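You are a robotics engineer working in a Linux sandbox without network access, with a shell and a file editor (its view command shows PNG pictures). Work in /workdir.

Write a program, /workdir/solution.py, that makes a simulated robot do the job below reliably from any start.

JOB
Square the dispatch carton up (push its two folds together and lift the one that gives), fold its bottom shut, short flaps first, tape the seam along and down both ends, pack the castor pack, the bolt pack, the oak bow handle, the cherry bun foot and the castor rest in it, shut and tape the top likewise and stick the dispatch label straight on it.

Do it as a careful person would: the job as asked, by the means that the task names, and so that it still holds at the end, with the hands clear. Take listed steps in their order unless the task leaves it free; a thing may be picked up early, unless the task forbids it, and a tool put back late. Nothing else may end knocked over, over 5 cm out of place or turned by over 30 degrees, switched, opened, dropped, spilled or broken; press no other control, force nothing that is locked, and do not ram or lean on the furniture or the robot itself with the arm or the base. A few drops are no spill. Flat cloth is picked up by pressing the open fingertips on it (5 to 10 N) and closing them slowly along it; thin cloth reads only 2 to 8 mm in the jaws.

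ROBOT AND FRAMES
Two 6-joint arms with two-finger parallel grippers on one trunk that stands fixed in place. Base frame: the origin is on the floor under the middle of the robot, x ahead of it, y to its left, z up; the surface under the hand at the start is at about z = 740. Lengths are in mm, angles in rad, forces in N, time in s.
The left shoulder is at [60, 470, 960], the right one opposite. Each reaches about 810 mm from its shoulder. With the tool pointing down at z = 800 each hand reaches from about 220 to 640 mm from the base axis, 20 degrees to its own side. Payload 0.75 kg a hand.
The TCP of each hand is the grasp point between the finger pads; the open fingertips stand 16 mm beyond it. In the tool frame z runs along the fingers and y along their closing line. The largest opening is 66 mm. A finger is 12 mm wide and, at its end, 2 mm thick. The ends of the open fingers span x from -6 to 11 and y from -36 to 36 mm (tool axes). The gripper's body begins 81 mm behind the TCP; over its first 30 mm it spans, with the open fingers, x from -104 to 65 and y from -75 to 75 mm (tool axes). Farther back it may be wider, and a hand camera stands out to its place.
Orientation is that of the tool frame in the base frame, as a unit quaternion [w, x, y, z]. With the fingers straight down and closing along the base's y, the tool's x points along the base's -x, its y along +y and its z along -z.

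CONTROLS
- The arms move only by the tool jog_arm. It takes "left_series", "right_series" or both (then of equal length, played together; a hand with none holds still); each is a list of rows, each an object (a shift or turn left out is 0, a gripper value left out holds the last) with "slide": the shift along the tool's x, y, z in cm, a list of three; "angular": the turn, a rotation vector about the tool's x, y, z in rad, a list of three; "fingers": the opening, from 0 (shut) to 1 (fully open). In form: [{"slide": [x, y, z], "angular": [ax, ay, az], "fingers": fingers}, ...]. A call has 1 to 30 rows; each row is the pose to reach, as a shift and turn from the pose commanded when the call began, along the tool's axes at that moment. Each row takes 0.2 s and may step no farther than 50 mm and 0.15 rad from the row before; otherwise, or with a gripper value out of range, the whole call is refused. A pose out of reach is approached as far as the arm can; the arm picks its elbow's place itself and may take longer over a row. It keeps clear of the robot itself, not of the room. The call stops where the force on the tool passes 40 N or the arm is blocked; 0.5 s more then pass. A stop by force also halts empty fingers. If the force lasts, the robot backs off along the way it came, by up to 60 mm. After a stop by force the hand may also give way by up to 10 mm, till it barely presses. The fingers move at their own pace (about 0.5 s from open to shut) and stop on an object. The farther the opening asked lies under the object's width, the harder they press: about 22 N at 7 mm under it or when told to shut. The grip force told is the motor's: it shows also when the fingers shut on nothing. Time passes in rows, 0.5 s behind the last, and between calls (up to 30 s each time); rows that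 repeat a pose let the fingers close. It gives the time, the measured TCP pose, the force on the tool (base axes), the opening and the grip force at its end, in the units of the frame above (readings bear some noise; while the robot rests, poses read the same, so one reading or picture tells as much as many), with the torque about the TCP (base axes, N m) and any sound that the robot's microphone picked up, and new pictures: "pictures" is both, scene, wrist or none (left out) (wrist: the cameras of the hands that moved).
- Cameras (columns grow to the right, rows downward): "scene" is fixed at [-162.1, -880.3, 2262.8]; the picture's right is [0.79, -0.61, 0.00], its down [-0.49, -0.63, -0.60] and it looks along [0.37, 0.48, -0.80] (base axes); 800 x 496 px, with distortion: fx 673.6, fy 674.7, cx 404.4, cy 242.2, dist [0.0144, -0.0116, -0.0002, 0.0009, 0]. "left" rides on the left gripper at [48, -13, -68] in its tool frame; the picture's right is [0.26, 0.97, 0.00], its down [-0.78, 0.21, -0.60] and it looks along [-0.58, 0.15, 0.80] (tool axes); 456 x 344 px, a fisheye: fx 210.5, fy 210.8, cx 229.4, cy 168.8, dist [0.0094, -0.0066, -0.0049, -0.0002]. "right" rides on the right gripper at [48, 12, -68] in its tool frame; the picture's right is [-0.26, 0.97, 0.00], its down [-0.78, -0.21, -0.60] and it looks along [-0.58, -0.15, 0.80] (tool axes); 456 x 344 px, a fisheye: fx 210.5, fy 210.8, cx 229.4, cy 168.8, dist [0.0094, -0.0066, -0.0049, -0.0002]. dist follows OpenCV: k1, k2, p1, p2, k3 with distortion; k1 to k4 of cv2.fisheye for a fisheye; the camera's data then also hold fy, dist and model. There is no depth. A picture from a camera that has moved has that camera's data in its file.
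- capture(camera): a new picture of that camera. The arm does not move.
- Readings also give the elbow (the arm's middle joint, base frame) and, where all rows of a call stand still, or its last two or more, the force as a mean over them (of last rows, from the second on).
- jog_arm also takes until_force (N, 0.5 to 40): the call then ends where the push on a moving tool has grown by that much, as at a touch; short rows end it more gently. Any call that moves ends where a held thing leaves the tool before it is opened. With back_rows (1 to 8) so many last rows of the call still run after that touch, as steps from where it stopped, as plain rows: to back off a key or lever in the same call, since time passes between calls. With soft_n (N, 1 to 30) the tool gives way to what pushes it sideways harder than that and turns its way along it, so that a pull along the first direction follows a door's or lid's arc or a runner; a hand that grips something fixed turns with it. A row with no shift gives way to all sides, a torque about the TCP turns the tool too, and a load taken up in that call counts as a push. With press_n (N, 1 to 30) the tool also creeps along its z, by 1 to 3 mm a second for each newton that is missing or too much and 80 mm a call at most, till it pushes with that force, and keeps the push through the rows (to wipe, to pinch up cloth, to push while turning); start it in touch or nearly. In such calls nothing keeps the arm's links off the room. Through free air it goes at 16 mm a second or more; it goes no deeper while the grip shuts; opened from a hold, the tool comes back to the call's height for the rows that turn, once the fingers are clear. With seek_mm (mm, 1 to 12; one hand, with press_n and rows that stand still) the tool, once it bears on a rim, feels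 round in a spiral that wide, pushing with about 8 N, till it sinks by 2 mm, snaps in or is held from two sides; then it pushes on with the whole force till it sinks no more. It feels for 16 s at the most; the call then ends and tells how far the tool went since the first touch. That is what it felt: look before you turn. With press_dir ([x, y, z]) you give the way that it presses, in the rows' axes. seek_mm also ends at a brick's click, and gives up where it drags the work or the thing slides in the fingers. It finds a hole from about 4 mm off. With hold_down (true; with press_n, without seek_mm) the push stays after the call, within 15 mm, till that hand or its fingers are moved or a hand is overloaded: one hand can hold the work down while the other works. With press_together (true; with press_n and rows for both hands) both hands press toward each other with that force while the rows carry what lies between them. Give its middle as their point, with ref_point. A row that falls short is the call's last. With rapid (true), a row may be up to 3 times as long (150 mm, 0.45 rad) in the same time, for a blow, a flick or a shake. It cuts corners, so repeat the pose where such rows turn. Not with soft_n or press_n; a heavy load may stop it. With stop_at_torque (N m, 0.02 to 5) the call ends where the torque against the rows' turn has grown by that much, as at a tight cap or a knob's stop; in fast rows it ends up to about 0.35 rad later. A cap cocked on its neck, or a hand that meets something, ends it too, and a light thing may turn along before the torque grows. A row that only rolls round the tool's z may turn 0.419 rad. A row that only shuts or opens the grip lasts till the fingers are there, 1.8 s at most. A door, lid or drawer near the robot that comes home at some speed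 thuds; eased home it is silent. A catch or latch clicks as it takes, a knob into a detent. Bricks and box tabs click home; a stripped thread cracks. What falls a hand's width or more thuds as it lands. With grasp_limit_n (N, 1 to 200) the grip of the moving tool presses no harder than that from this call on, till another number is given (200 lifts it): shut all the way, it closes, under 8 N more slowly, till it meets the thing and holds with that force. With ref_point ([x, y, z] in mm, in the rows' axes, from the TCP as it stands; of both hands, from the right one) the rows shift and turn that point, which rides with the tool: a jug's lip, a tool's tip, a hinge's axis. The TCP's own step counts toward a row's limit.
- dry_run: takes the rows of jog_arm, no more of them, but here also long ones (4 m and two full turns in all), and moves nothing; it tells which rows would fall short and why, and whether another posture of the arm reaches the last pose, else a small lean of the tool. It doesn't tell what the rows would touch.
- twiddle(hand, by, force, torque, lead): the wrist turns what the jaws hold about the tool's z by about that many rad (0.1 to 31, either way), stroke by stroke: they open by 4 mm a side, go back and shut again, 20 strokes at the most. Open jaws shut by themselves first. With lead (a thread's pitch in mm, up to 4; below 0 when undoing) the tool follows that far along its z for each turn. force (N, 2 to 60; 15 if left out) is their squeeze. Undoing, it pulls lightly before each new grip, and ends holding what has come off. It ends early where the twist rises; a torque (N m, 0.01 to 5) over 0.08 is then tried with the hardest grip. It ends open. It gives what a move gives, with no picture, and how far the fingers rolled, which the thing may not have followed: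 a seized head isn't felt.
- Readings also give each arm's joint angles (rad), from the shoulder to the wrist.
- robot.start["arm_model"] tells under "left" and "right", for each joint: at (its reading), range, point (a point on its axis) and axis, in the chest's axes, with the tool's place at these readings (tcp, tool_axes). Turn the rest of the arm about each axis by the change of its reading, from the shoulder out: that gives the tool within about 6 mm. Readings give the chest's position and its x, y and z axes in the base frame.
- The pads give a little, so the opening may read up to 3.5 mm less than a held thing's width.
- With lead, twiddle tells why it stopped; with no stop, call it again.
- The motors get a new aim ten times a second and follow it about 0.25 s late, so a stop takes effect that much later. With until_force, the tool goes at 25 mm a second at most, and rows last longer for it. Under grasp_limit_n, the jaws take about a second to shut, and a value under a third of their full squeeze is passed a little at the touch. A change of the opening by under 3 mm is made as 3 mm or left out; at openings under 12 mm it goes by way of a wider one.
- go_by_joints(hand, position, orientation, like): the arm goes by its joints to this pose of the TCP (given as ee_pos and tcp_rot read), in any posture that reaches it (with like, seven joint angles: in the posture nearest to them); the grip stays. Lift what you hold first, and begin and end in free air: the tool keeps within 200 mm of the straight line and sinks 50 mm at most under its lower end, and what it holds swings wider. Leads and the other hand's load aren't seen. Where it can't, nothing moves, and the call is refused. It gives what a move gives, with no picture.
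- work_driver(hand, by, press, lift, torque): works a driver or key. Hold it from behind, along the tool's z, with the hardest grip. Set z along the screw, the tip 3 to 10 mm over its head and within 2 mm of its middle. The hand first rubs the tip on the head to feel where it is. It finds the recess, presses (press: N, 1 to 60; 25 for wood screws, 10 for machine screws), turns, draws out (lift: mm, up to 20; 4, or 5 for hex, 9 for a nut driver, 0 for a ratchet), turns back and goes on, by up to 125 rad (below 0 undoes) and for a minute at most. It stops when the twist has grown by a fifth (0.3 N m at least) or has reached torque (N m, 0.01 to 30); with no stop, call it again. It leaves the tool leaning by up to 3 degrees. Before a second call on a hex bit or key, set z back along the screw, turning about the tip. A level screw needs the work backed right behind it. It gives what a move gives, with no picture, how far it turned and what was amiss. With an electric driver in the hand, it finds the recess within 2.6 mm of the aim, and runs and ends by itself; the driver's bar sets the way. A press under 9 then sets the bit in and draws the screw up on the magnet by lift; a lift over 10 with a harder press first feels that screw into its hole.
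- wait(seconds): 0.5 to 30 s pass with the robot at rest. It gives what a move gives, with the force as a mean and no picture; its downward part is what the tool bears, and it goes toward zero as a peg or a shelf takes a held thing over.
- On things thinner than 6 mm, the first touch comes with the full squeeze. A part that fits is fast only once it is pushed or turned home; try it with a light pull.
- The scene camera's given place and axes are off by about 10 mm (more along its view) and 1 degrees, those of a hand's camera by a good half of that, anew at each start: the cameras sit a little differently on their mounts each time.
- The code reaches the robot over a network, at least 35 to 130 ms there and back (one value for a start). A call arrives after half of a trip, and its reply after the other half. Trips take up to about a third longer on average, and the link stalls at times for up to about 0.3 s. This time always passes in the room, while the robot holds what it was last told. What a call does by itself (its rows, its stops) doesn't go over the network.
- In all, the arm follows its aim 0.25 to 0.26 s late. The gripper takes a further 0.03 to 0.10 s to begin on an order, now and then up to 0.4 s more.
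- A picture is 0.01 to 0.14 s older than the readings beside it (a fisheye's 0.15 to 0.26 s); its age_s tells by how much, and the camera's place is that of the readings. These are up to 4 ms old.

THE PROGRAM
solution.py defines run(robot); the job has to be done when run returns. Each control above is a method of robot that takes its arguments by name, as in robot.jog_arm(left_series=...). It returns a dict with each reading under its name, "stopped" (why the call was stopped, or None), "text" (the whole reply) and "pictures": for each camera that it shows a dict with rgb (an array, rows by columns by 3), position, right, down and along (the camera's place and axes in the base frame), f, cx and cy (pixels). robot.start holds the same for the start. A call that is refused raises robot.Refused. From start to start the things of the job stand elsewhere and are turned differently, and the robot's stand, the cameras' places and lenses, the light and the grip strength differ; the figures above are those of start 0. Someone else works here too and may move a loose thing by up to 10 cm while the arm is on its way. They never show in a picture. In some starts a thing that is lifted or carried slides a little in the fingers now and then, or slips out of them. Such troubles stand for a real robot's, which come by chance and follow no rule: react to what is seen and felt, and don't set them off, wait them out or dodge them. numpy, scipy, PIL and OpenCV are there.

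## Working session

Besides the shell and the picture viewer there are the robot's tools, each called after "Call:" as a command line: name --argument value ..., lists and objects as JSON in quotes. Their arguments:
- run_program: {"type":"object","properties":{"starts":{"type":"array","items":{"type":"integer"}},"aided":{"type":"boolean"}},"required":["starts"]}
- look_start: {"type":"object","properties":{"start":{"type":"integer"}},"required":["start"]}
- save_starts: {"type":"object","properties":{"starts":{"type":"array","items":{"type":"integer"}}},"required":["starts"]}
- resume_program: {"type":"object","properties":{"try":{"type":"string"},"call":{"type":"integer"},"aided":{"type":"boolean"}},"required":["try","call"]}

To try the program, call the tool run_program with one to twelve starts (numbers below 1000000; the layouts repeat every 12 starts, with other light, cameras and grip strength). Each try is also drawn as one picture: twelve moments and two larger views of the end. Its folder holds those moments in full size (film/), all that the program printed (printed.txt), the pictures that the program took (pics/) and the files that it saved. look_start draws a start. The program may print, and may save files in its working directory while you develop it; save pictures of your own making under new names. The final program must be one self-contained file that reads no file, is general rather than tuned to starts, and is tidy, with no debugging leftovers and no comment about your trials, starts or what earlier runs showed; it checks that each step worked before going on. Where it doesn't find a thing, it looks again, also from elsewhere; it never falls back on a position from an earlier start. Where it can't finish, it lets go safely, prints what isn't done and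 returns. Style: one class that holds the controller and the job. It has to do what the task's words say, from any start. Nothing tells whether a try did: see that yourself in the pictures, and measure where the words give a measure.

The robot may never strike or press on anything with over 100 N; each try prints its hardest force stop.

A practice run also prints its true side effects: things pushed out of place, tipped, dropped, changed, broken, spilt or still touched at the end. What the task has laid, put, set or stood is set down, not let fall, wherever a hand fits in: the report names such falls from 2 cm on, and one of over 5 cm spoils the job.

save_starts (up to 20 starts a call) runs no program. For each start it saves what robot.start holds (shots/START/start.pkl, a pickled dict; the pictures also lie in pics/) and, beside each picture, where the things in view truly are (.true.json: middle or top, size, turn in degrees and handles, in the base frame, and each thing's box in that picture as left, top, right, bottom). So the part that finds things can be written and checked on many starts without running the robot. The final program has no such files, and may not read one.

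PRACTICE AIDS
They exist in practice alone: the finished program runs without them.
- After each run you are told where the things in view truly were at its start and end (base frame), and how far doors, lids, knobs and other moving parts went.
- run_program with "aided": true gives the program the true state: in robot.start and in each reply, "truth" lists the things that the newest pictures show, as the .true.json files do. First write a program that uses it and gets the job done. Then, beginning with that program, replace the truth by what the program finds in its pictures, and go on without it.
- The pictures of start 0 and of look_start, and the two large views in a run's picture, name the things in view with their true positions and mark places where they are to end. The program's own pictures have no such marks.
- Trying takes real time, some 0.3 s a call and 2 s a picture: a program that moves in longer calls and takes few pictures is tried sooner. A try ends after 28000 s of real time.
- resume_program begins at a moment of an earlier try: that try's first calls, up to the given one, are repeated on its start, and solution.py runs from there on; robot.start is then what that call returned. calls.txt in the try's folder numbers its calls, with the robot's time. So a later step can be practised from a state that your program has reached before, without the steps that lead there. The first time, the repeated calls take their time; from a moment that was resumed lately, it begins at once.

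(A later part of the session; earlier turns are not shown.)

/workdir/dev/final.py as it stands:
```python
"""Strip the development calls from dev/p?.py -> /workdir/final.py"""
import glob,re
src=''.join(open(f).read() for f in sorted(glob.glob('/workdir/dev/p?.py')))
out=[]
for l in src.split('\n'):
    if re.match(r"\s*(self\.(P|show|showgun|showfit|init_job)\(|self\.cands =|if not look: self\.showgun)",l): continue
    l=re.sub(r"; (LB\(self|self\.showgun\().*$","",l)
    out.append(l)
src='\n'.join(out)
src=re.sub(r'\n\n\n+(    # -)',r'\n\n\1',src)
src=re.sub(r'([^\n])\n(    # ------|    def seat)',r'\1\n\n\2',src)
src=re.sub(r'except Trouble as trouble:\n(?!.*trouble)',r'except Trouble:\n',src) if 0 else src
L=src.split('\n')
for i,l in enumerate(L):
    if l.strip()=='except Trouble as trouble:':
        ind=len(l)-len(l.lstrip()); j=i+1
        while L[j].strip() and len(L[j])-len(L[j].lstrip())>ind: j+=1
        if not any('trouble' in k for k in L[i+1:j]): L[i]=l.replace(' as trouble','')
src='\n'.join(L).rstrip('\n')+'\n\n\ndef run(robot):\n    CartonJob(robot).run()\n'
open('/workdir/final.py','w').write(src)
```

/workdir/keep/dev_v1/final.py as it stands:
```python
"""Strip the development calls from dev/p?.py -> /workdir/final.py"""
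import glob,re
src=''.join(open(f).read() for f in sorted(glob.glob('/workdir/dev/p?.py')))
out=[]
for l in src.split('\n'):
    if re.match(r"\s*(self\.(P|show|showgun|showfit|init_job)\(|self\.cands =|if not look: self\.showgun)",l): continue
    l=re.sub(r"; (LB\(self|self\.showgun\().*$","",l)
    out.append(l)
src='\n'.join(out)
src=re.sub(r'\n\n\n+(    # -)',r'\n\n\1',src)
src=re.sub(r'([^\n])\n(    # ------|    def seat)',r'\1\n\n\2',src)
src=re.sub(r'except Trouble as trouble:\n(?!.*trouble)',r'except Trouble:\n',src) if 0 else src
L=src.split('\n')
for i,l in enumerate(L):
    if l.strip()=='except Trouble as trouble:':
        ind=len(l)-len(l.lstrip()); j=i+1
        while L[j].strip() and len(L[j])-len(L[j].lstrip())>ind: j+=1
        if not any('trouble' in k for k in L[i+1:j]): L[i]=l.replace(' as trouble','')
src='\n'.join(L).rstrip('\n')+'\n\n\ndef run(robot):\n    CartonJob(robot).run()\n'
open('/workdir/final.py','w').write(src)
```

```bash
cd /workdir && python3 dev/final.py && cp final.py solution.py && cp final.py keep/final_v6.py && awk 'length>120' solution.py | wc -l; diff keep/final_v5.py solution.py
```

```text
0
85c85
< FULL_OPEN = 66.0
---
> FULL_OPEN, WRIST_REACH = 66.0, 596.0
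325c325
< TAN, RED = (1, 0, -1), (1, -1.5, 0)
---
> TAN, RED = (1, 0, -1), (2, -3, 0)
1215c1215
<         return norm(self.box[:2] - place[:2]) < slack and abs(self.box[2] - place[2]) < slack / 2.5
---
>         return norm(self.box[:2] - place[:2]) < slack and abs(self.box[2] - place[2]) < slack / 4
1401c1401,1402
<         """The gun with its roller over the seam; it leans forward and pushes (along, up)."""
---
>         """The gun with its roller over the seam; it leans forward and pushes (along, up). Where the
>         arm would not reach, the gun swivels about the roller by a few degrees toward the shoulder."""
1405a1407,1410
>         for _ in range(8):
>             arm = R @ (roller + HAND * Z)
>             if norm(p - arm - shoulder("right")) > WRIST_REACH:
>                 R = rot(np.radians(1) * unit(np.cross(shoulder("right") - p, arm))) @ R
1455c1460
<         if abs(self.gun_grip[2] - 55) > 12 or self.posture("right", course)[2] < -0.03:
---
>         if abs(self.gun_grip[2] - 55) > 15 or self.posture("right", course)[2] < -0.03:
```

Call:
run_program --starts '[132,133,134,135,136,137,138,139,140,141,142,143]'

```text
start 132: the program ran to its end; ended at 311 s after 172 calls; force stops 1, the hardest at 46 N; side effects: none; picture: runs/121_start132/film.png
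truly, at the start (base frame, mm): castor pack middle [459.0, 400.0, 757.0], turned 156.0 degrees; dispatch carton inside top [429.0, 69.0, 828.0], turned -105.0 degrees; bolt pack middle [565.0, 266.0, 755.0], turned -123.0 degrees; oak bow handle middle [423.0, 285.0, 755.0], turned 104.0 degrees; cherry bun foot middle [670.0, 282.0, 759.0], turned -176.0 degrees; castor rest middle [324.0, 363.0, 749.0], turned -139.0 degrees; dispatch label middle [462.0, -498.0, 815.0], turned -86.0 degrees; dispatch carton back bottom flap middle [336.0, -82.0, 752.0], turned to 0.0 degrees (shut 90.0, open 0.0); dispatch carton right bottom flap middle [331.0, -116.0, 745.0], turned to -0.0 degrees (shut 90.0, open 0.0); dispatch carton back wall middle [427.0, -107.0, 752.0], turned to 178.0 degrees (shut 90.0, open 0.0); dispatch carton right wall middle [417.0, -141.0, 745.0], turned to 2.0 degrees (shut 90.0, open 0.0); dispatch carton front bottom flap middle [382.0, 82.0, 742.0], turned to 0.0 degrees (shut 90.0, open 0.0); dispatch carton left bottom flap middle [395.0, 115.0, 749.0], turned to 0.0 degrees (shut 90.0, open 0.0); dispatch carton back top flap middle [517.0, -132.0, 752.0], turned to 0.0 degrees (shut 90.0, open 0.0); dispatch carton right top flap middle [504.0, -165.0, 745.0], turned to -0.0 degrees (shut 90.0, open 0.0); dispatch carton left wall middle [481.0, 91.0, 749.0], turned to 2.0 degrees (shut 90.0, open 0.0)
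truly, at the end (base frame, mm): dispatch carton middle [324.0, -154.0, 876.0], turned -49.0 degrees; castor pack middle [459.0, 400.0, 757.0], turned 156.0 degrees; dispatch carton inside top [389.0, -97.0, 921.0], turned -49.0 degrees; bolt pack middle [565.0, 266.0, 755.0], turned -123.0 degrees; oak bow handle middle [423.0, 285.0, 755.0], turned 104.0 degrees; cherry bun foot middle [670.0, 282.0, 759.0], turned -176.0 degrees; castor rest middle [324.0, 363.0, 749.0], turned -139.0 degrees; dispatch label middle [462.0, -498.0, 815.0], turned -86.0 degrees; dispatch carton right bottom flap middle [437.0, -154.0, 924.0], turned to 88.9 degrees (shut 90.0, open 0.0); dispatch carton right wall middle [467.0, -185.0, 876.0], turned to 92.1 degrees (shut 90.0, open 0.0); dispatch carton front bottom flap middle [349.0, -131.0, 953.0], turned to 53.0 degrees (shut 90.0, open 0.0); dispatch carton back bottom flap middle [423.0, -57.0, 953.0], turned to 53.4 degrees (shut 90.0, open 0.0); dispatch carton right top flap middle [466.0, -185.0, 787.0], turned to 1.4 degrees (shut 90.0, open 0.0); label feeder middle [488.0, -496.0, 777.0], turned -86.0 degrees; dispatch carton left bottom flap middle [336.0, -34.0, 924.0], turned to 88.9 degrees (shut 90.0, open 0.0); dispatch carton back wall middle [449.0, -34.0, 876.0], turned to 87.9 degrees (shut 90.0, open 0.0)
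truly, parts that move: dispatch carton back bottom flap turns from 90 (shut) to 0 (open) degrees: 0 at the start, -1.5 to 90.3 on the way, 53.4 at the end; dispatch carton right bottom flap turns from 90 (shut) to 0 (open) degrees: -0 at the start, -0 to 147.4 on the way, 88.9 at the end; dispatch carton back wall turns from 90 (shut) to 0 (open) degrees: 178 at the start, 45 to 178 on the way, 87.9 at the end; dispatch carton right wall turns from 90 (shut) to 0 (open) degrees: 2 at the start, 2 to 135 on the way, 92.1 at the end; dispatch carton front bottom flap turns from 90 (shut) to 0 (open) degrees: 0 at the start, -1.4 to 90.3 on the way, 53 at the end; dispatch carton left bottom flap turns from 90 (shut) to 0 (open) degrees: 0 at the start, 0 to 147.7 on the way, 88.9 at the end; dispatch carton back top flap turns from 90 (shut) to 0 (open) degrees: 0 at the start, -0.9 to 9.2 on the way, 0.8 at the end; dispatch carton right top flap turns from 90 (shut) to 0 (open) degrees: -0 at the start, -0 to 1.7 on the way, 1.4 at the end
Setback at 236 s: a move ended early: stopped in row 22 (right hand): the held thing left the tool; the commanded pose is now the measured one.
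Setback at 252 s: the tape gun was not found.
Setback at 268 s: the tape gun was not found.
Setback at 283 s: a move ended early: stopped in row 4 (right hand): the force on the tool passed its limit at 46 N (the readings are from after the stop); the commanded pose is now the measured one.
Not done: stopped because a move ended early: stopped in row 4 (right hand): the force on the tool passed its limit at 46 N (the readings are from after the stop); the commanded pose is now the measured one; still to do: tape the bottom, stand it upright, pack it, fold its top shut, tape the top, label it.

start 133: the program ran to its end; ended at 783 s after 393 calls; force stops 0; side effects: none; picture: runs/121_start133/film.png
truly, at the start (base frame, mm): dispatch carton middle [424.0, 24.0, 742.0], turned -74.0 degrees; castor pack middle [605.0, 327.0, 757.0], turned 137.0 degrees; dispatch carton inside top [381.0, 11.0, 828.0], turned -74.0 degrees; bolt pack middle [493.0, 248.0, 755.0], turned 21.0 degrees; oak bow handle middle [442.0, 413.0, 755.0], turned 50.0 degrees; cherry bun foot middle [310.0, 375.0, 759.0], turned -11.0 degrees; castor rest middle [387.0, 275.0, 749.0], turned 28.0 degrees; dispatch label middle [418.0, -533.0, 815.0], turned -76.0 degrees; dispatch carton back bottom flap middle [382.0, -166.0, 752.0], turned to 0.0 degrees (shut 90.0, open 0.0); dispatch carton front bottom flap middle [334.0, -3.0, 742.0], turned to 0.0 degrees (shut 90.0, open 0.0); dispatch carton left bottom flap middle [328.0, 32.0, 749.0], turned to 0.0 degrees (shut 90.0, open 0.0); dispatch carton back wall middle [472.0, -139.0, 752.0], turned to 178.0 degrees (shut 90.0, open 0.0); dispatch carton left wall middle [414.0, 58.0, 749.0], turned to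 2.0 degrees (shut 90.0, open 0.0); dispatch carton back top flap middle [562.0, -112.0, 752.0], turned to 0.0 degrees (shut 90.0, open 0.0); dispatch carton front top flap middle [514.0, 50.0, 742.0], turned to 0.0 degrees (shut 90.0, open 0.0); dispatch carton left top flap middle [500.0, 83.0, 749.0], turned to 0.0 degrees (shut 90.0, open 0.0)
truly, at the end (base frame, mm): dispatch carton middle [470.0, 6.0, 792.0], turned -46.0 degrees; dispatch label middle [379.0, -90.0, 845.0], turned 44.0 degrees; dispatch carton back top flap middle [375.0, -84.0, 843.0], turned to 90.2 degrees (shut 90.0, open 0.0); dispatch carton front top flap middle [439.0, -24.0, 843.0], turned to 90.2 degrees (shut 90.0, open 0.0); dispatch carton left top flap middle [352.0, 2.0, 839.0], turned to 89.9 degrees (shut 90.0, open 0.0); dispatch carton right top flap middle [463.0, -110.0, 839.0], turned to 89.9 degrees (shut 90.0, open 0.0); dispatch carton back wall middle [344.0, -114.0, 792.0], turned to 89.2 degrees (shut 90.0, open 0.0); dispatch carton left wall middle [322.0, 33.0, 792.0], turned to 90.8 degrees (shut 90.0, open 0.0); dispatch carton right wall middle [492.0, -141.0, 792.0], turned to 90.8 degrees (shut 90.0, open 0.0); red tape gun middle [493.0, -342.0, 769.0], turned -2.0 degrees; label feeder middle [444.0, -527.0, 777.0], turned -76.0 degrees
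truly, parts that move: dispatch carton back bottom flap turns from 90 (shut) to 0 (open) degrees: 0 at the start, 0 to 90.3 on the way, 90 at the end; dispatch carton front bottom flap turns from 90 (shut) to 0 (open) degrees: 0 at the start, -0.2 to 90.3 on the way, 90 at the end; dispatch carton left bottom flap turns from 90 (shut) to 0 (open) degrees: 0 at the start, 0 to 148 on the way, 89.7 at the end; dispatch carton back wall turns from 90 (shut) to 0 (open) degrees: 178 at the start, 45 to 178 on the way, 89.2 at the end; dispatch carton left wall turns from 90 (shut) to 0 (open) degrees: 2 at the start, 2 to 135 on the way, 90.8 at the end; dispatch carton back top flap turns from 90 (shut) to 0 (open) degrees: 0 at the start, -1.4 to 90.3 on the way, 90.2 at the end; dispatch carton front top flap turns from 90 (shut) to 0 (open) degrees: 0 at the start, 0 to 90.3 on the way, 90.2 at the end; dispatch carton left top flap turns from 90 (shut) to 0 (open) degrees: 0 at the start, 0 to 147.1 on the way, 89.9 at the end
The carton is packed, taped and labelled.

start 134: the program ran to its end; ended at 775 s after 391 calls; force stops 0; side effects: none; picture: runs/121_start134/film.png
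truly, at the start (base frame, mm): dispatch carton middle [503.0, 18.0, 742.0], turned -106.0 degrees; castor pack middle [547.0, 270.0, 757.0], turned 10.0 degrees; dispatch carton inside top [460.0, 31.0, 828.0], turned -106.0 degrees; bolt pack middle [555.0, 386.0, 755.0], turned 56.0 degrees; oak bow handle middle [428.0, 295.0, 755.0], turned -97.0 degrees; cherry bun foot middle [360.0, 216.0, 759.0], turned -51.0 degrees; castor rest middle [354.0, 338.0, 749.0], turned 138.0 degrees; dispatch label middle [678.0, -512.0, 815.0], turned -82.0 degrees; dispatch carton back bottom flap middle [365.0, -118.0, 752.0], turned to 0.0 degrees (shut 90.0, open 0.0); dispatch carton back wall middle [455.0, -145.0, 752.0], turned to 178.0 degrees (shut 90.0, open 0.0); dispatch carton front bottom flap middle [413.0, 45.0, 742.0], turned to 0.0 degrees (shut 90.0, open 0.0); dispatch carton left bottom flap middle [426.0, 77.0, 749.0], turned to 0.0 degrees (shut 90.0, open 0.0); dispatch carton back top flap middle [545.0, -171.0, 752.0], turned to 0.0 degrees (shut 90.0, open 0.0); dispatch carton left wall middle [513.0, 52.0, 749.0], turned to 2.0 degrees (shut 90.0, open 0.0); dispatch carton front top flap middle [593.0, -8.0, 742.0], turned to 0.0 degrees (shut 90.0, open 0.0); dispatch carton left top flap middle [599.0, 26.0, 749.0], turned to 0.0 degrees (shut 90.0, open 0.0)
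truly, at the end (base frame, mm): dispatch carton middle [470.0, 13.0, 792.0], turned -46.0 degrees; dispatch label middle [378.0, -84.0, 845.0], turned 44.0 degrees; dispatch carton back top flap middle [380.0, -81.0, 843.0], turned to 90.2 degrees (shut 90.0, open 0.0); dispatch carton left top flap middle [355.0, 8.0, 839.0], turned to 89.9 degrees (shut 90.0, open 0.0); dispatch carton front top flap middle [439.0, -18.0, 843.0], turned to 90.2 degrees (shut 90.0, open 0.0); dispatch carton right top flap middle [464.0, -107.0, 839.0], turned to 89.9 degrees (shut 90.0, open 0.0); dispatch carton back wall middle [349.0, -112.0, 792.0], turned to 91.5 degrees (shut 90.0, open 0.0); dispatch carton left wall middle [324.0, 38.0, 792.0], turned to 88.5 degrees (shut 90.0, open 0.0); dispatch carton right wall middle [494.0, -137.0, 792.0], turned to 88.5 degrees (shut 90.0, open 0.0); red tape gun middle [559.0, -337.0, 769.0], turned -8.0 degrees
truly, parts that move: dispatch carton back bottom flap turns from 90 (shut) to 0 (open) degrees: 0 at the start, 0 to 90.3 on the way, 90 at the end; dispatch carton back wall turns from 90 (shut) to 0 (open) degrees: 178 at the start, 45 to 178 on the way, 91.5 at the end; dispatch carton front bottom flap turns from 90 (shut) to 0 (open) degrees: 0 at the start, -0.3 to 90.3 on the way, 90 at the end; dispatch carton left bottom flap turns from 90 (shut) to 0 (open) degrees: 0 at the start, 0 to 147.5 on the way, 89.7 at the end; dispatch carton back top flap turns from 90 (shut) to 0 (open) degrees: 0 at the start, -1.6 to 90.3 on the way, 90.2 at the end; dispatch carton left wall turns from 90 (shut) to 0 (open) degrees: 2 at the start, 2 to 135 on the way, 88.5 at the end; dispatch carton front top flap turns from 90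 (shut) to 0 (open) degrees: 0 at the start, 0 to 90.3 on the way, 90.2 at the end; dispatch carton left top flap turns from 90 (shut) to 0 (open) degrees: 0 at the start, 0 to 147.1 on the way, 89.9 at the end
The carton is packed, taped and labelled.

start 135: the program ran to its end; ended at 778 s after 391 calls; force stops 0; side effects: none; picture: runs/121_start135/film.png
truly, at the start (base frame, mm): castor pack middle [646.0, 286.0, 757.0], turned -155.0 degrees; dispatch carton inside top [449.0, 32.0, 828.0], turned -111.0 degrees; bolt pack middle [469.0, 292.0, 755.0], turned 47.0 degrees; oak bow handle middle [533.0, 409.0, 755.0], turned 169.0 degrees; cherry bun foot middle [372.0, 220.0, 759.0], turned -95.0 degrees; castor rest middle [377.0, 318.0, 749.0], turned 26.0 degrees; dispatch label middle [580.0, -527.0, 815.0], turned -94.0 degrees; dispatch carton back bottom flap middle [342.0, -108.0, 752.0], turned to 0.0 degrees (shut 90.0, open 0.0); dispatch carton left bottom flap middle [420.0, 81.0, 749.0], turned to 0.0 degrees (shut 90.0, open 0.0); dispatch carton back wall middle [429.0, -142.0, 752.0], turned to 178.0 degrees (shut 90.0, open 0.0); dispatch carton front bottom flap middle [403.0, 50.0, 742.0], turned to 0.0 degrees (shut 90.0, open 0.0); dispatch carton left wall middle [503.0, 49.0, 749.0], turned to 2.0 degrees (shut 90.0, open 0.0); dispatch carton back top flap middle [517.0, -176.0, 752.0], turned to 0.0 degrees (shut 90.0, open 0.0); dispatch carton front top flap middle [578.0, -18.0, 742.0], turned to 0.0 degrees (shut 90.0, open 0.0); dispatch carton left top flap middle [587.0, 16.0, 749.0], turned to 0.0 degrees (shut 90.0, open 0.0)
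truly, at the end (base frame, mm): dispatch carton middle [470.0, 16.0, 792.0], turned -46.0 degrees; dispatch label middle [377.0, -77.0, 845.0], turned 44.0 degrees; dispatch carton back top flap middle [380.0, -79.0, 843.0], turned to 90.2 degrees (shut 90.0, open 0.0); dispatch carton front top flap middle [439.0, -15.0, 843.0], turned to 90.0 degrees (shut 90.0, open 0.0); dispatch carton left top flap middle [355.0, 10.0, 839.0], turned to 89.9 degrees (shut 90.0, open 0.0); dispatch carton right top flap middle [464.0, -104.0, 839.0], turned to 89.9 degrees (shut 90.0, open 0.0); dispatch carton back wall middle [349.0, -109.0, 792.0], turned to 91.5 degrees (shut 90.0, open 0.0); dispatch carton left wall middle [324.0, 40.0, 792.0], turned to 88.5 degrees (shut 90.0, open 0.0); dispatch carton right wall middle [495.0, -134.0, 792.0], turned to 88.5 degrees (shut 90.0, open 0.0); red tape gun middle [562.0, -371.0, 769.0], turned -4.0 degrees
truly, parts that move: dispatch carton back bottom flap turns from 90 (shut) to 0 (open) degrees: 0 at the start, -1.5 to 90.3 on the way, 90 at the end; dispatch carton left bottom flap turns from 90 (shut) to 0 (open) degrees: 0 at the start, 0 to 148.5 on the way, 89.7 at the end; dispatch carton back wall turns from 90 (shut) to 0 (open) degrees: 178 at the start, 45 to 178 on the way, 91.5 at the end; dispatch carton front bottom flap turns from 90 (shut) to 0 (open) degrees: 0 at the start, -1.5 to 90.3 on the way, 90 at the end; dispatch carton left wall turns from 90 (shut) to 0 (open) degrees: 2 at the start, 2 to 135 on the way, 88.5 at the end; dispatch carton back top flap turns from 90 (shut) to 0 (open) degrees: 0 at the start, -1.5 to 90.3 on the way, 90.2 at the end; dispatch carton front top flap turns from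 90 (shut) to 0 (open) degrees: 0 at the start, 0 to 90.3 on the way, 90 at the end; dispatch carton left top flap turns from 90 (shut) to 0 (open) degrees: 0 at the start, 0 to 147 on the way, 89.9 at the end
The carton is packed, taped and labelled.

start 136: the program ran to its end; ended at 788 s after 406 calls; force stops 0; side effects: none; picture: runs/121_start136/film.png
truly, at the start (base frame, mm): dispatch carton middle [408.0, 36.0, 742.0], turned -96.0 degrees; castor pack middle [517.0, 269.0, 757.0], turned 110.0 degrees; dispatch carton inside top [363.0, 40.0, 828.0], turned -96.0 degrees; bolt pack middle [626.0, 336.0, 755.0], turned -111.0 degrees; oak bow handle middle [408.0, 375.0, 755.0], turned 41.0 degrees; cherry bun foot middle [358.0, 230.0, 759.0], turned 155.0 degrees; castor rest middle [265.0, 303.0, 749.0], turned -136.0 degrees; dispatch label middle [411.0, -520.0, 815.0], turned -85.0 degrees; dispatch carton back wall middle [390.0, -133.0, 752.0], turned to 178.0 degrees (shut 90.0, open 0.0); dispatch carton back bottom flap middle [297.0, -123.0, 752.0], turned to 0.0 degrees (shut 90.0, open 0.0); dispatch carton front bottom flap middle [314.0, 46.0, 742.0], turned to 0.0 degrees (shut 90.0, open 0.0); dispatch carton right bottom flap middle [297.0, -159.0, 745.0], turned to -0.0 degrees (shut 90.0, open 0.0); dispatch carton right wall middle [386.0, -168.0, 745.0], turned to 2.0 degrees (shut 90.0, open 0.0); dispatch carton left bottom flap middle [322.0, 80.0, 749.0], turned to 0.0 degrees (shut 90.0, open 0.0); dispatch carton left wall middle [411.0, 71.0, 749.0], turned to 2.0 degrees (shut 90.0, open 0.0); dispatch carton back top flap middle [483.0, -143.0, 752.0], turned to 0.0 degrees (shut 90.0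, open 0.0)
truly, at the end (base frame, mm): dispatch label middle [386.0, -76.0, 845.0], turned 46.0 degrees; dispatch carton back top flap middle [386.0, -74.0, 843.0], turned to 90.2 degrees (shut 90.0, open 0.0); dispatch carton front top flap middle [449.0, -14.0, 843.0], turned to 90.2 degrees (shut 90.0, open 0.0); dispatch carton left top flap middle [361.0, 11.0, 839.0], turned to 89.9 degrees (shut 90.0, open 0.0); dispatch carton right top flap middle [474.0, -99.0, 839.0], turned to 89.9 degrees (shut 90.0, open 0.0); dispatch carton back wall middle [355.0, -104.0, 792.0], turned to 89.1 degrees (shut 90.0, open 0.0); dispatch carton left wall middle [331.0, 42.0, 792.0], turned to 90.9 degrees (shut 90.0, open 0.0); dispatch carton right wall middle [504.0, -130.0, 792.0], turned to 90.9 degrees (shut 90.0, open 0.0); red tape gun middle [424.0, -352.0, 769.0], turned -4.0 degrees; leaflet middle [736.0, -100.0, 873.0], turned -90.0 degrees; label feeder middle [436.0, -518.0, 777.0], turned -85.0 degrees
truly, parts that move: dispatch carton back wall turns from 90 (shut) to 0 (open) degrees: 178 at the start, 45 to 178 on the way, 89.1 at the end; dispatch carton back bottom flap turns from 90 (shut) to 0 (open) degrees: 0 at the start, -0.9 to 90.3 on the way, 90 at the end; dispatch carton front bottom flap turns from 90 (shut) to 0 (open) degrees: 0 at the start, -1.3 to 90.3 on the way, 90 at the end; dispatch carton right bottom flap turns from 90 (shut) to 0 (open) degrees: -0 at the start, -0 to 147.5 on the way, 89.7 at the end; dispatch carton right wall turns from 90 (shut) to 0 (open) degrees: 2 at the start, 2 to 135 on the way, 90.9 at the end; dispatch carton left bottom flap turns from 90 (shut) to 0 (open) degrees: 0 at the start, 0 to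 147.9 on the way, 89.7 at the end; dispatch carton left wall turns from 90 (shut) to 0 (open) degrees: 2 at the start, 2 to 135 on the way, 90.9 at the end; dispatch carton back top flap turns from 90 (shut) to 0 (open) degrees: 0 at the start, -1.5 to 90.3 on the way, 90.2 at the end
Setback at 407 s: a move ended early: stopped in row 4 (left hand): the held thing left the tool; the commanded pose is now the measured one.
The carton is packed, taped and labelled.

start 137: the program ran to its end; ended at 767 s after 391 calls; force stops 0; side effects: none; picture: runs/121_start137/film.png
truly, at the start (base frame, mm): dispatch carton middle [445.0, 53.0, 742.0], turned -92.0 degrees; castor pack middle [416.0, 231.0, 757.0], turned 28.0 degrees; dispatch carton inside top [401.0, 55.0, 828.0], turned -92.0 degrees; bolt pack middle [571.0, 263.0, 755.0], turned 15.0 degrees; oak bow handle middle [515.0, 415.0, 755.0], turned -36.0 degrees; cherry bun foot middle [645.0, 377.0, 759.0], turned -87.0 degrees; castor rest middle [375.0, 312.0, 749.0], turned -89.0 degrees; dispatch label middle [630.0, -521.0, 815.0], turned -92.0 degrees; dispatch carton back bottom flap middle [344.0, -113.0, 752.0], turned to 0.0 degrees (shut 90.0, open 0.0); dispatch carton back wall middle [438.0, -117.0, 752.0], turned to 178.0 degrees (shut 90.0, open 0.0); dispatch carton front bottom flap middle [352.0, 57.0, 742.0], turned to 0.0 degrees (shut 90.0, open 0.0); dispatch carton left bottom flap middle [357.0, 92.0, 749.0], turned to 0.0 degrees (shut 90.0, open 0.0); dispatch carton left wall middle [447.0, 88.0, 749.0], turned to 2.0 degrees (shut 90.0, open 0.0); dispatch carton back top flap middle [532.0, -121.0, 752.0], turned to 0.0 degrees (shut 90.0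, open 0.0); dispatch carton front top flap middle [539.0, 49.0, 742.0], turned to 0.0 degrees (shut 90.0, open 0.0); dispatch carton left top flap middle [537.0, 84.0, 749.0], turned to 0.0 degrees (shut 90.0, open 0.0)
truly, at the end (base frame, mm): dispatch carton middle [474.0, 11.0, 792.0], turned -46.0 degrees; dispatch label middle [380.0, -80.0, 845.0], turned 44.0 degrees; dispatch carton back top flap middle [378.0, -77.0, 843.0], turned to 90.2 degrees (shut 90.0, open 0.0); dispatch carton left top flap middle [355.0, 8.0, 839.0], turned to 89.9 degrees (shut 90.0, open 0.0); dispatch carton front top flap middle [443.0, -19.0, 843.0], turned to 90.2 degrees (shut 90.0, open 0.0); dispatch carton right top flap middle [465.0, -104.0, 839.0], turned to 89.9 degrees (shut 90.0, open 0.0); dispatch carton back wall middle [347.0, -107.0, 792.0], turned to 89.0 degrees (shut 90.0, open 0.0); dispatch carton left wall middle [326.0, 40.0, 792.0], turned to 91.0 degrees (shut 90.0, open 0.0); dispatch carton right wall middle [495.0, -136.0, 792.0], turned to 91.0 degrees (shut 90.0, open 0.0); red tape gun middle [496.0, -302.0, 769.0], turned 2.0 degrees; leaflet middle [801.0, 67.0, 873.0], turned -98.0 degrees
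truly, parts that move: dispatch carton back bottom flap turns from 90 (shut) to 0 (open) degrees: 0 at the start, -1.5 to 90.4 on the way, 90 at the end; dispatch carton back wall turns from 90 (shut) to 0 (open) degrees: 178 at the start, 45 to 178 on the way, 89 at the end; dispatch carton front bottom flap turns from 90 (shut) to 0 (open) degrees: 0 at the start, -1.4 to 90.4 on the way, 90 at the end; dispatch carton left bottom flap turns from 90 (shut) to 0 (open) degrees: 0 at the start, 0 to 148.1 on the way, 89.7 at the end; dispatch carton left wall turns from 90 (shut) to 0 (open) degrees: 2 at the start, 2 to 135 on the way, 91 at the end; dispatch carton back top flap turns from 90 (shut) to 0 (open) degrees: 0 at the start, -1.5 to 90.3 on the way, 90.2 at the end; dispatch carton front top flap turns from 90 (shut) to 0 (open) degrees: 0 at the start, 0 to 90.3 on the way, 90.2 at the end; dispatch carton left top flap turns from 90 (shut) to 0 (open) degrees: 0 at the start, 0 to 147.1 on the way, 89.9 at the end
The carton is packed, taped and labelled.

start 138: the program ran to its end; ended at 871 s after 452 calls; force stops 0; side effects: none; picture: runs/121_start138/film.png
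truly, at the start (base frame, mm): dispatch carton middle [490.0, 40.0, 742.0], turned -90.0 degrees; castor pack middle [709.0, 243.0, 757.0], turned -111.0 degrees; dispatch carton inside top [445.0, 40.0, 828.0], turned -90.0 degrees; bolt pack middle [554.0, 308.0, 755.0], turned 55.0 degrees; oak bow handle middle [440.0, 267.0, 755.0], turned -149.0 degrees; cherry bun foot middle [407.0, 397.0, 759.0], turned -148.0 degrees; castor rest middle [327.0, 278.0, 749.0], turned -41.0 degrees; dispatch label middle [575.0, -490.0, 815.0], turned -90.0 degrees; dispatch carton back bottom flap middle [396.0, -130.0, 752.0], turned to 0.0 degrees (shut 90.0, open 0.0); dispatch carton front bottom flap middle [396.0, 40.0, 742.0], turned to 0.0 degrees (shut 90.0, open 0.0); dispatch carton left bottom flap middle [400.0, 75.0, 749.0], turned to 0.0 degrees (shut 90.0, open 0.0); dispatch carton right bottom flap middle [400.0, -165.0, 745.0], turned to -0.0 degrees (shut 90.0, open 0.0); dispatch carton back wall middle [490.0, -130.0, 752.0], turned to 178.0 degrees (shut 90.0, open 0.0); dispatch carton left wall middle [490.0, 75.0, 749.0], turned to 2.0 degrees (shut 90.0, open 0.0); dispatch carton right wall middle [490.0, -165.0, 745.0], turned to 2.0 degrees (shut 90.0, open 0.0); dispatch carton left top flap middle [580.0, 75.0, 749.0], turned to 0.0 degrees (shut 90.0, open 0.0)
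truly, at the end (base frame, mm): dispatch label middle [376.0, -80.0, 845.0], turned 45.0 degrees; dispatch carton back top flap middle [381.0, -82.0, 843.0], turned to 90.2 degrees (shut 90.0, open 0.0); dispatch carton left top flap middle [359.0, 3.0, 839.0], turned to 89.9 degrees (shut 90.0, open 0.0); dispatch carton front top flap middle [447.0, -25.0, 843.0], turned to 90.2 degrees (shut 90.0, open 0.0); dispatch carton right top flap middle [469.0, -109.0, 839.0], turned to 89.9 degrees (shut 90.0, open 0.0); dispatch carton back wall middle [350.0, -112.0, 792.0], turned to 88.7 degrees (shut 90.0, open 0.0); dispatch carton left wall middle [329.0, 34.0, 792.0], turned to 91.3 degrees (shut 90.0, open 0.0); dispatch carton right wall middle [498.0, -141.0, 792.0], turned to 91.3 degrees (shut 90.0, open 0.0); red tape gun middle [491.0, -347.0, 769.0], turned 2.0 degrees; label feeder middle [601.0, -490.0, 777.0], turned -90.0 degrees
truly, parts that move: dispatch carton back bottom flap turns from 90 (shut) to 0 (open) degrees: 0 at the start, 0 to 90.3 on the way, 90 at the end; dispatch carton front bottom flap turns from 90 (shut) to 0 (open) degrees: 0 at the start, -0.3 to 90.3 on the way, 90 at the end; dispatch carton left bottom flap turns from 90 (shut) to 0 (open) degrees: 0 at the start, 0 to 147.4 on the way, 89.7 at the end; dispatch carton right bottom flap turns from 90 (shut) to 0 (open) degrees: -0 at the start, -0 to 147.1 on the way, 89.7 at the end; dispatch carton back wall turns from 90 (shut) to 0 (open) degrees: 178 at the start, 45 to 178 on the way, 88.7 at the end; dispatch carton left wall turns from 90 (shut) to 0 (open) degrees: 2 at the start, 2 to 135 on the way, 91.3 at the end; dispatch carton right wall turns from 90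 (shut) to 0 (open) degrees: 2 at the start, 2 to 135 on the way, 91.3 at the end; dispatch carton left top flap turns from 90 (shut) to 0 (open) degrees: 0 at the start, 0 to 147.1 on the way, 89.9 at the end
The carton is packed, taped and labelled.

start 139: the program ran to its end; ended at 777 s after 391 calls; force stops 0; side effects: none; picture: runs/121_start139/film.png
truly, at the start (base frame, mm): dispatch carton middle [386.0, 64.0, 742.0], turned -89.0 degrees; castor pack middle [464.0, 357.0, 757.0], turned 163.0 degrees; dispatch carton inside top [342.0, 64.0, 828.0], turned -89.0 degrees; bolt pack middle [363.0, 249.0, 755.0], turned 115.0 degrees; oak bow handle middle [298.0, 413.0, 755.0], turned -171.0 degrees; cherry bun foot middle [489.0, 244.0, 759.0], turned -170.0 degrees; castor rest middle [571.0, 243.0, 749.0], turned 67.0 degrees; dispatch label middle [606.0, -395.0, 815.0], turned -95.0 degrees; dispatch carton back wall middle [389.0, -105.0, 752.0], turned to 178.0 degrees (shut 90.0, open 0.0); dispatch carton back bottom flap middle [295.0, -107.0, 752.0], turned to 0.0 degrees (shut 90.0, open 0.0); dispatch carton back top flap middle [482.0, -104.0, 752.0], turned to 0.0 degrees (shut 90.0, open 0.0); dispatch carton front bottom flap middle [292.0, 63.0, 742.0], turned to 0.0 degrees (shut 90.0, open 0.0); dispatch carton left wall middle [386.0, 100.0, 749.0], turned to 2.0 degrees (shut 90.0, open 0.0); dispatch carton left bottom flap middle [296.0, 98.0, 749.0], turned to 0.0 degrees (shut 90.0, open 0.0); dispatch carton front top flap middle [480.0, 66.0, 742.0], turned to 0.0 degrees (shut 90.0, open 0.0); dispatch carton left top flap middle [476.0, 101.0, 749.0], turned to 0.0 degrees (shut 90.0, open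 0.0)
truly, at the end (base frame, mm): dispatch carton middle [469.0, 15.0, 792.0], turned -46.0 degrees; dispatch label middle [378.0, -78.0, 845.0], turned 45.0 degrees; dispatch carton back top flap middle [379.0, -80.0, 843.0], turned to 90.2 degrees (shut 90.0, open 0.0); dispatch carton front top flap middle [438.0, -15.0, 843.0], turned to 90.2 degrees (shut 90.0, open 0.0); dispatch carton left top flap middle [354.0, 10.0, 839.0], turned to 89.9 degrees (shut 90.0, open 0.0); dispatch carton right top flap middle [463.0, -105.0, 839.0], turned to 89.9 degrees (shut 90.0, open 0.0); dispatch carton back wall middle [348.0, -110.0, 792.0], turned to 91.9 degrees (shut 90.0, open 0.0); dispatch carton left wall middle [323.0, 40.0, 792.0], turned to 88.1 degrees (shut 90.0, open 0.0); dispatch carton right wall middle [494.0, -135.0, 792.0], turned to 88.1 degrees (shut 90.0, open 0.0); red tape gun middle [384.0, -317.0, 769.0], turned -9.0 degrees; label feeder middle [632.0, -397.0, 777.0], turned -95.0 degrees; leaflet middle [766.0, -96.0, 873.0], turned -89.0 degrees
truly, parts that move: dispatch carton back wall turns from 90 (shut) to 0 (open) degrees: 178 at the start, 45 to 178 on the way, 91.9 at the end; dispatch carton back bottom flap turns from 90 (shut) to 0 (open) degrees: 0 at the start, 0 to 90.3 on the way, 90 at the end; dispatch carton back top flap turns from 90 (shut) to 0 (open) degrees: 0 at the start, -1.5 to 90.3 on the way, 90.2 at the end; dispatch carton front bottom flap turns from 90 (shut) to 0 (open) degrees: 0 at the start, -0.6 to 90.3 on the way, 90 at the end; dispatch carton left wall turns from 90 (shut) to 0 (open) degrees: 2 at the start, 2 to 135 on the way, 88.1 at the end; dispatch carton left bottom flap turns from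 90 (shut) to 0 (open) degrees: 0 at the start, 0 to 148.4 on the way, 89.7 at the end; dispatch carton front top flap turns from 90 (shut) to 0 (open) degrees: 0 at the start, 0 to 90.3 on the way, 90.2 at the end; dispatch carton left top flap turns from 90 (shut) to 0 (open) degrees: 0 at the start, 0 to 147.1 on the way, 89.9 at the end
The carton is packed, taped and labelled.

start 140: the program ran to its end; ended at 799 s after 409 calls; force stops 0; side effects: none; picture: runs/121_start140/film.png
truly, at the start (base frame, mm): castor pack middle [655.0, 288.0, 757.0], turned 87.0 degrees; dispatch carton inside top [396.0, 31.0, 828.0], turned -77.0 degrees; bolt pack middle [538.0, 231.0, 755.0], turned -165.0 degrees; oak bow handle middle [416.0, 266.0, 755.0], turned 16.0 degrees; cherry bun foot middle [507.0, 446.0, 759.0], turned 22.0 degrees; castor rest middle [401.0, 347.0, 749.0], turned -48.0 degrees; dispatch label middle [547.0, -513.0, 815.0], turned -88.0 degrees; dispatch carton back bottom flap middle [387.0, -146.0, 752.0], turned to 0.0 degrees (shut 90.0, open 0.0); dispatch carton front bottom flap middle [348.0, 20.0, 742.0], turned to 0.0 degrees (shut 90.0, open 0.0); dispatch carton left bottom flap middle [344.0, 55.0, 749.0], turned to 0.0 degrees (shut 90.0, open 0.0); dispatch carton right bottom flap middle [398.0, -179.0, 745.0], turned to -0.0 degrees (shut 90.0, open 0.0); dispatch carton back wall middle [478.0, -124.0, 752.0], turned to 178.0 degrees (shut 90.0, open 0.0); dispatch carton left wall middle [432.0, 75.0, 749.0], turned to 2.0 degrees (shut 90.0, open 0.0); dispatch carton right wall middle [486.0, -159.0, 745.0], turned to 2.0 degrees (shut 90.0, open 0.0); dispatch carton back top flap middle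 [569.0, -103.0, 752.0], turned to 0.0 degrees (shut 90.0, open 0.0); dispatch carton front top flap middle [531.0, 62.0, 742.0], turned to 0.0 degrees (shut 90.0, open 0.0)
truly, at the end (base frame, mm): dispatch carton middle [462.0, 13.0, 792.0], turned -45.0 degrees; dispatch label middle [371.0, -79.0, 845.0], turned 45.0 degrees; dispatch carton back top flap middle [371.0, -80.0, 843.0], turned to 90.2 degrees (shut 90.0, open 0.0); dispatch carton front top flap middle [432.0, -17.0, 843.0], turned to 90.2 degrees (shut 90.0, open 0.0); dispatch carton left top flap middle [346.0, 7.0, 839.0], turned to 89.9 degrees (shut 90.0, open 0.0); dispatch carton right top flap middle [457.0, -105.0, 839.0], turned to 89.9 degrees (shut 90.0, open 0.0); dispatch carton back wall middle [341.0, -111.0, 792.0], turned to 90.6 degrees (shut 90.0, open 0.0); dispatch carton left wall middle [315.0, 37.0, 792.0], turned to 89.4 degrees (shut 90.0, open 0.0); dispatch carton right wall middle [487.0, -135.0, 792.0], turned to 89.4 degrees (shut 90.0, open 0.0); red tape gun middle [559.0, -342.0, 769.0], turned -3.0 degrees; label feeder middle [573.0, -512.0, 777.0], turned -88.0 degrees
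truly, parts that move: dispatch carton back bottom flap turns from 90 (shut) to 0 (open) degrees: 0 at the start, 0 to 90.3 on the way, 90 at the end; dispatch carton front bottom flap turns from 90 (shut) to 0 (open) degrees: 0 at the start, -0.4 to 90.3 on the way, 90 at the end; dispatch carton left bottom flap turns from 90 (shut) to 0 (open) degrees: 0 at the start, 0 to 147.8 on the way, 89.7 at the end; dispatch carton right bottom flap turns from 90 (shut) to 0 (open) degrees: -0 at the start, -1.2 to 147.2 on the way, 89.7 at the end; dispatch carton back wall turns from 90 (shut) to 0 (open) degrees: 178 at the start, 45 to 178 on the way, 90.6 at the end; dispatch carton left wall turns from 90 (shut) to 0 (open) degrees: 2 at the start, 2 to 135 on the way, 89.4 at the end; dispatch carton right wall turns from 90 (shut) to 0 (open) degrees: 2 at the start, 2 to 135 on the way, 89.4 at the end; dispatch carton back top flap turns from 90 (shut) to 0 (open) degrees: 0 at the start, -1 to 90.3 on the way, 90.2 at the end
The carton is packed, taped and labelled.

start 141: the program ran to its end; ended at 818 s after 406 calls; force stops 0; side effects: none; picture: runs/121_start141/film.png
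truly, at the start (base frame, mm): castor pack middle [703.0, 250.0, 757.0], turned 24.0 degrees; dispatch carton inside top [444.0, 72.0, 828.0], turned -92.0 degrees; bolt pack middle [426.0, 306.0, 755.0], turned 176.0 degrees; oak bow handle middle [503.0, 432.0, 755.0], turned -30.0 degrees; cherry bun foot middle [686.0, 160.0, 759.0], turned 110.0 degrees; castor rest middle [582.0, 293.0, 749.0], turned 8.0 degrees; dispatch label middle [739.0, -459.0, 815.0], turned -74.0 degrees; dispatch carton left bottom flap middle [400.0, 108.0, 749.0], turned to 0.0 degrees (shut 90.0, open 0.0); dispatch carton front bottom flap middle [395.0, 74.0, 742.0], turned to 0.0 degrees (shut 90.0, open 0.0); dispatch carton back bottom flap middle [389.0, -96.0, 752.0], turned to 0.0 degrees (shut 90.0, open 0.0); dispatch carton left wall middle [489.0, 106.0, 749.0], turned to 2.0 degrees (shut 90.0, open 0.0); dispatch carton right bottom flap middle [392.0, -132.0, 745.0], turned to -0.0 degrees (shut 90.0, open 0.0); dispatch carton back wall middle [483.0, -99.0, 752.0], turned to 178.0 degrees (shut 90.0, open 0.0); dispatch carton left top flap middle [579.0, 103.0, 749.0], turned to 0.0 degrees (shut 90.0, open 0.0); dispatch carton right wall middle [482.0, -134.0, 745.0], turned to 2.0 degrees (shut 90.0, open 0.0); dispatch carton front top flap middle [582.0, 68.0, 742.0], turned to 0.0 degrees (shut 90.0, open 0.0)
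truly, at the end (base frame, mm): dispatch carton middle [476.0, 13.0, 792.0], turned -46.0 degrees; dispatch label middle [381.0, -76.0, 845.0], turned 44.0 degrees; dispatch carton back top flap middle [386.0, -80.0, 843.0], turned to 90.2 degrees (shut 90.0, open 0.0); dispatch carton left top flap middle [362.0, 9.0, 839.0], turned to 89.9 degrees (shut 90.0, open 0.0); dispatch carton front top flap middle [445.0, -16.0, 843.0], turned to 90.2 degrees (shut 90.0, open 0.0); dispatch carton right top flap middle [469.0, -106.0, 839.0], turned to 89.9 degrees (shut 90.0, open 0.0); dispatch carton back wall middle [354.0, -110.0, 792.0], turned to 91.8 degrees (shut 90.0, open 0.0); dispatch carton left wall middle [331.0, 40.0, 792.0], turned to 88.2 degrees (shut 90.0, open 0.0); dispatch carton right wall middle [499.0, -137.0, 792.0], turned to 88.2 degrees (shut 90.0, open 0.0); red tape gun middle [654.0, -290.0, 769.0], turned -1.0 degrees
truly, parts that move: dispatch carton left bottom flap turns from 90 (shut) to 0 (open) degrees: 0 at the start, 0 to 148 on the way, 89.7 at the end; dispatch carton front bottom flap turns from 90 (shut) to 0 (open) degrees: 0 at the start, -0.2 to 90.3 on the way, 90 at the end; dispatch carton back bottom flap turns from 90 (shut) to 0 (open) degrees: 0 at the start, 0 to 90.3 on the way, 90 at the end; dispatch carton left wall turns from 90 (shut) to 0 (open) degrees: 2 at the start, 2 to 135 on the way, 88.2 at the end; dispatch carton right bottom flap turns from 90 (shut) to 0 (open) degrees: -0 at the start, -0 to 147.4 on the way, 89.7 at the end; dispatch carton back wall turns from 90 (shut) to 0 (open) degrees: 178 at the start, 45 to 178 on the way, 91.8 at the end; dispatch carton left top flap turns from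 90 (shut) to 0 (open) degrees: 0 at the start, -0.5 to 147.1 on the way, 89.9 at the end; dispatch carton right wall turns from 90 (shut) to 0 (open) degrees: 2 at the start, 2 to 135 on the way, 88.2 at the end
The carton is packed, taped and labelled.

start 142: the program ran to its end; ended at 783 s after 403 calls; force stops 0; side effects: none; picture: runs/121_start142/film.png
truly, at the start (base frame, mm): dispatch carton middle [440.0, 40.0, 742.0], turned -90.0 degrees; castor pack middle [640.0, 226.0, 757.0], turned 125.0 degrees; dispatch carton inside top [395.0, 40.0, 828.0], turned -90.0 degrees; bolt pack middle [482.0, 369.0, 755.0], turned -172.0 degrees; oak bow handle middle [429.0, 223.0, 755.0], turned -171.0 degrees; cherry bun foot middle [325.0, 225.0, 759.0], turned -90.0 degrees; castor rest middle [356.0, 353.0, 749.0], turned -173.0 degrees; dispatch label middle [525.0, -490.0, 815.0], turned -90.0 degrees; dispatch carton back bottom flap middle [346.0, -130.0, 752.0], turned to 0.0 degrees (shut 90.0, open 0.0); dispatch carton back wall middle [440.0, -130.0, 752.0], turned to 178.0 degrees (shut 90.0, open 0.0); dispatch carton front bottom flap middle [346.0, 40.0, 742.0], turned to 0.0 degrees (shut 90.0, open 0.0); dispatch carton left bottom flap middle [350.0, 75.0, 749.0], turned to 0.0 degrees (shut 90.0, open 0.0); dispatch carton back top flap middle [534.0, -130.0, 752.0], turned to 0.0 degrees (shut 90.0, open 0.0); dispatch carton left wall middle [440.0, 75.0, 749.0], turned to 2.0 degrees (shut 90.0, open 0.0); dispatch carton front top flap middle [534.0, 40.0, 742.0], turned to 0.0 degrees (shut 90.0, open 0.0); dispatch carton left top flap middle [530.0, 75.0, 749.0], turned to 0.0 degrees (shut 90.0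, open 0.0)
truly, at the end (base frame, mm): dispatch carton middle [470.0, 12.0, 792.0], turned -45.0 degrees; dispatch label middle [378.0, -77.0, 845.0], turned 45.0 degrees; dispatch carton back top flap middle [374.0, -78.0, 843.0], turned to 90.2 degrees (shut 90.0, open 0.0); dispatch carton front top flap middle [439.0, -19.0, 843.0], turned to 90.2 degrees (shut 90.0, open 0.0); dispatch carton left top flap middle [350.0, 6.0, 839.0], turned to 89.9 degrees (shut 90.0, open 0.0); dispatch carton right top flap middle [463.0, -103.0, 839.0], turned to 89.9 degrees (shut 90.0, open 0.0); dispatch carton back wall middle [344.0, -108.0, 792.0], turned to 88.5 degrees (shut 90.0, open 0.0); dispatch carton left wall middle [320.0, 38.0, 792.0], turned to 91.5 degrees (shut 90.0, open 0.0); dispatch carton right wall middle [493.0, -134.0, 792.0], turned to 91.5 degrees (shut 90.0, open 0.0); red tape gun middle [445.0, -354.0, 769.0], turned -4.0 degrees; label feeder middle [551.0, -490.0, 777.0], turned -90.0 degrees; leaflet middle [799.0, -50.0, 873.0], turned -90.0 degrees
truly, parts that move: dispatch carton back bottom flap turns from 90 (shut) to 0 (open) degrees: 0 at the start, -1.5 to 90.3 on the way, 90 at the end; dispatch carton back wall turns from 90 (shut) to 0 (open) degrees: 178 at the start, 45 to 178 on the way, 88.5 at the end; dispatch carton front bottom flap turns from 90 (shut) to 0 (open) degrees: 0 at the start, -1.4 to 90.3 on the way, 90 at the end; dispatch carton left bottom flap turns from 90 (shut) to 0 (open) degrees: 0 at the start, 0 to 147.5 on the way, 89.7 at the end; dispatch carton back top flap turns from 90 (shut) to 0 (open) degrees: 0 at the start, -1.5 to 90.3 on the way, 90.2 at the end; dispatch carton left wall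 turns from 90 (shut) to 0 (open) degrees: 2 at the start, 2 to 135 on the way, 91.5 at the end; dispatch carton front top flap turns from 90 (shut) to 0 (open) degrees: 0 at the start, 0 to 90.3 on the way, 90.2 at the end; dispatch carton left top flap turns from 90 (shut) to 0 (open) degrees: 0 at the start, 0 to 147.1 on the way, 89.9 at the end
The carton is packed, taped and labelled.

start 143: the program ran to its end; ended at 826 s after 418 calls; force stops 0; side effects: none; picture: runs/121_start143/film.png
truly, at the start (base frame, mm): castor pack middle [684.0, 342.0, 757.0], turned -152.0 degrees; dispatch carton inside top [430.0, 19.0, 828.0], turned -102.0 degrees; bolt pack middle [466.0, 283.0, 755.0], turned -44.0 degrees; oak bow handle middle [673.0, 146.0, 755.0], turned -48.0 degrees; cherry bun foot middle [538.0, 418.0, 759.0], turned 165.0 degrees; castor rest middle [366.0, 281.0, 749.0], turned -48.0 degrees; dispatch label middle [444.0, -547.0, 815.0], turned -63.0 degrees; dispatch carton back bottom flap middle [347.0, -138.0, 752.0], turned to 0.0 degrees (shut 90.0, open 0.0); dispatch carton left bottom flap middle [393.0, 62.0, 749.0], turned to 0.0 degrees (shut 90.0, open 0.0); dispatch carton front bottom flap middle [382.0, 29.0, 742.0], turned to 0.0 degrees (shut 90.0, open 0.0); dispatch carton left wall middle [481.0, 44.0, 749.0], turned to 2.0 degrees (shut 90.0, open 0.0); dispatch carton back wall middle [439.0, -157.0, 752.0], turned to 178.0 degrees (shut 90.0, open 0.0); dispatch carton left top flap middle [569.0, 25.0, 749.0], turned to 0.0 degrees (shut 90.0, open 0.0); dispatch carton back top flap middle [531.0, -176.0, 752.0], turned to 0.0 degrees (shut 90.0, open 0.0); dispatch carton front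 top flap middle [566.0, -10.0, 742.0], turned to 0.0 degrees (shut 90.0, open 0.0)
truly, at the end (base frame, mm): dispatch label middle [386.0, -82.0, 845.0], turned 44.0 degrees; dispatch carton back top flap middle [382.0, -80.0, 843.0], turned to 90.1 degrees (shut 90.0, open 0.0); dispatch carton left top flap middle [360.0, 6.0, 839.0], turned to 89.9 degrees (shut 90.0, open 0.0); dispatch carton front top flap middle [447.0, -21.0, 843.0], turned to 90.2 degrees (shut 90.0, open 0.0); dispatch carton right top flap middle [469.0, -107.0, 839.0], turned to 89.9 degrees (shut 90.0, open 0.0); dispatch carton back wall middle [351.0, -110.0, 792.0], turned to 89.3 degrees (shut 90.0, open 0.0); dispatch carton left wall middle [330.0, 38.0, 792.0], turned to 90.7 degrees (shut 90.0, open 0.0); dispatch carton right wall middle [499.0, -139.0, 792.0], turned to 90.7 degrees (shut 90.0, open 0.0); red tape gun middle [544.0, -317.0, 769.0], turned -8.0 degrees; label feeder middle [467.0, -536.0, 777.0], turned -63.0 degrees
truly, parts that move: dispatch carton back bottom flap turns from 90 (shut) to 0 (open) degrees: 0 at the start, 0 to 90.3 on the way, 90 at the end; dispatch carton left bottom flap turns from 90 (shut) to 0 (open) degrees: 0 at the start, 0 to 147.8 on the way, 89.7 at the end; dispatch carton front bottom flap turns from 90 (shut) to 0 (open) degrees: 0 at the start, -0.6 to 90.3 on the way, 90 at the end; dispatch carton left wall turns from 90 (shut) to 0 (open) degrees: 2 at the start, 2 to 135 on the way, 90.7 at the end; dispatch carton back wall turns from 90 (shut) to 0 (open) degrees: 178 at the start, 45 to 178 on the way, 89.3 at the end; dispatch carton left top flap turns from 90 (shut) to 0 (open) degrees: 0 at the start, 0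 to 147 on the way, 89.9 at the end; dispatch carton back top flap turns from 90 (shut) to 0 (open) degrees: 0 at the start, -1.5 to 90.3 on the way, 90.1 at the end; dispatch carton front top flap turns from 90 (shut) to 0 (open) degrees: 0 at the start, 0 to 90.3 on the way, 90.2 at the end
Setback at 454 s: the oak bow handle is not where it was.
The carton is packed, taped and labelled.
```

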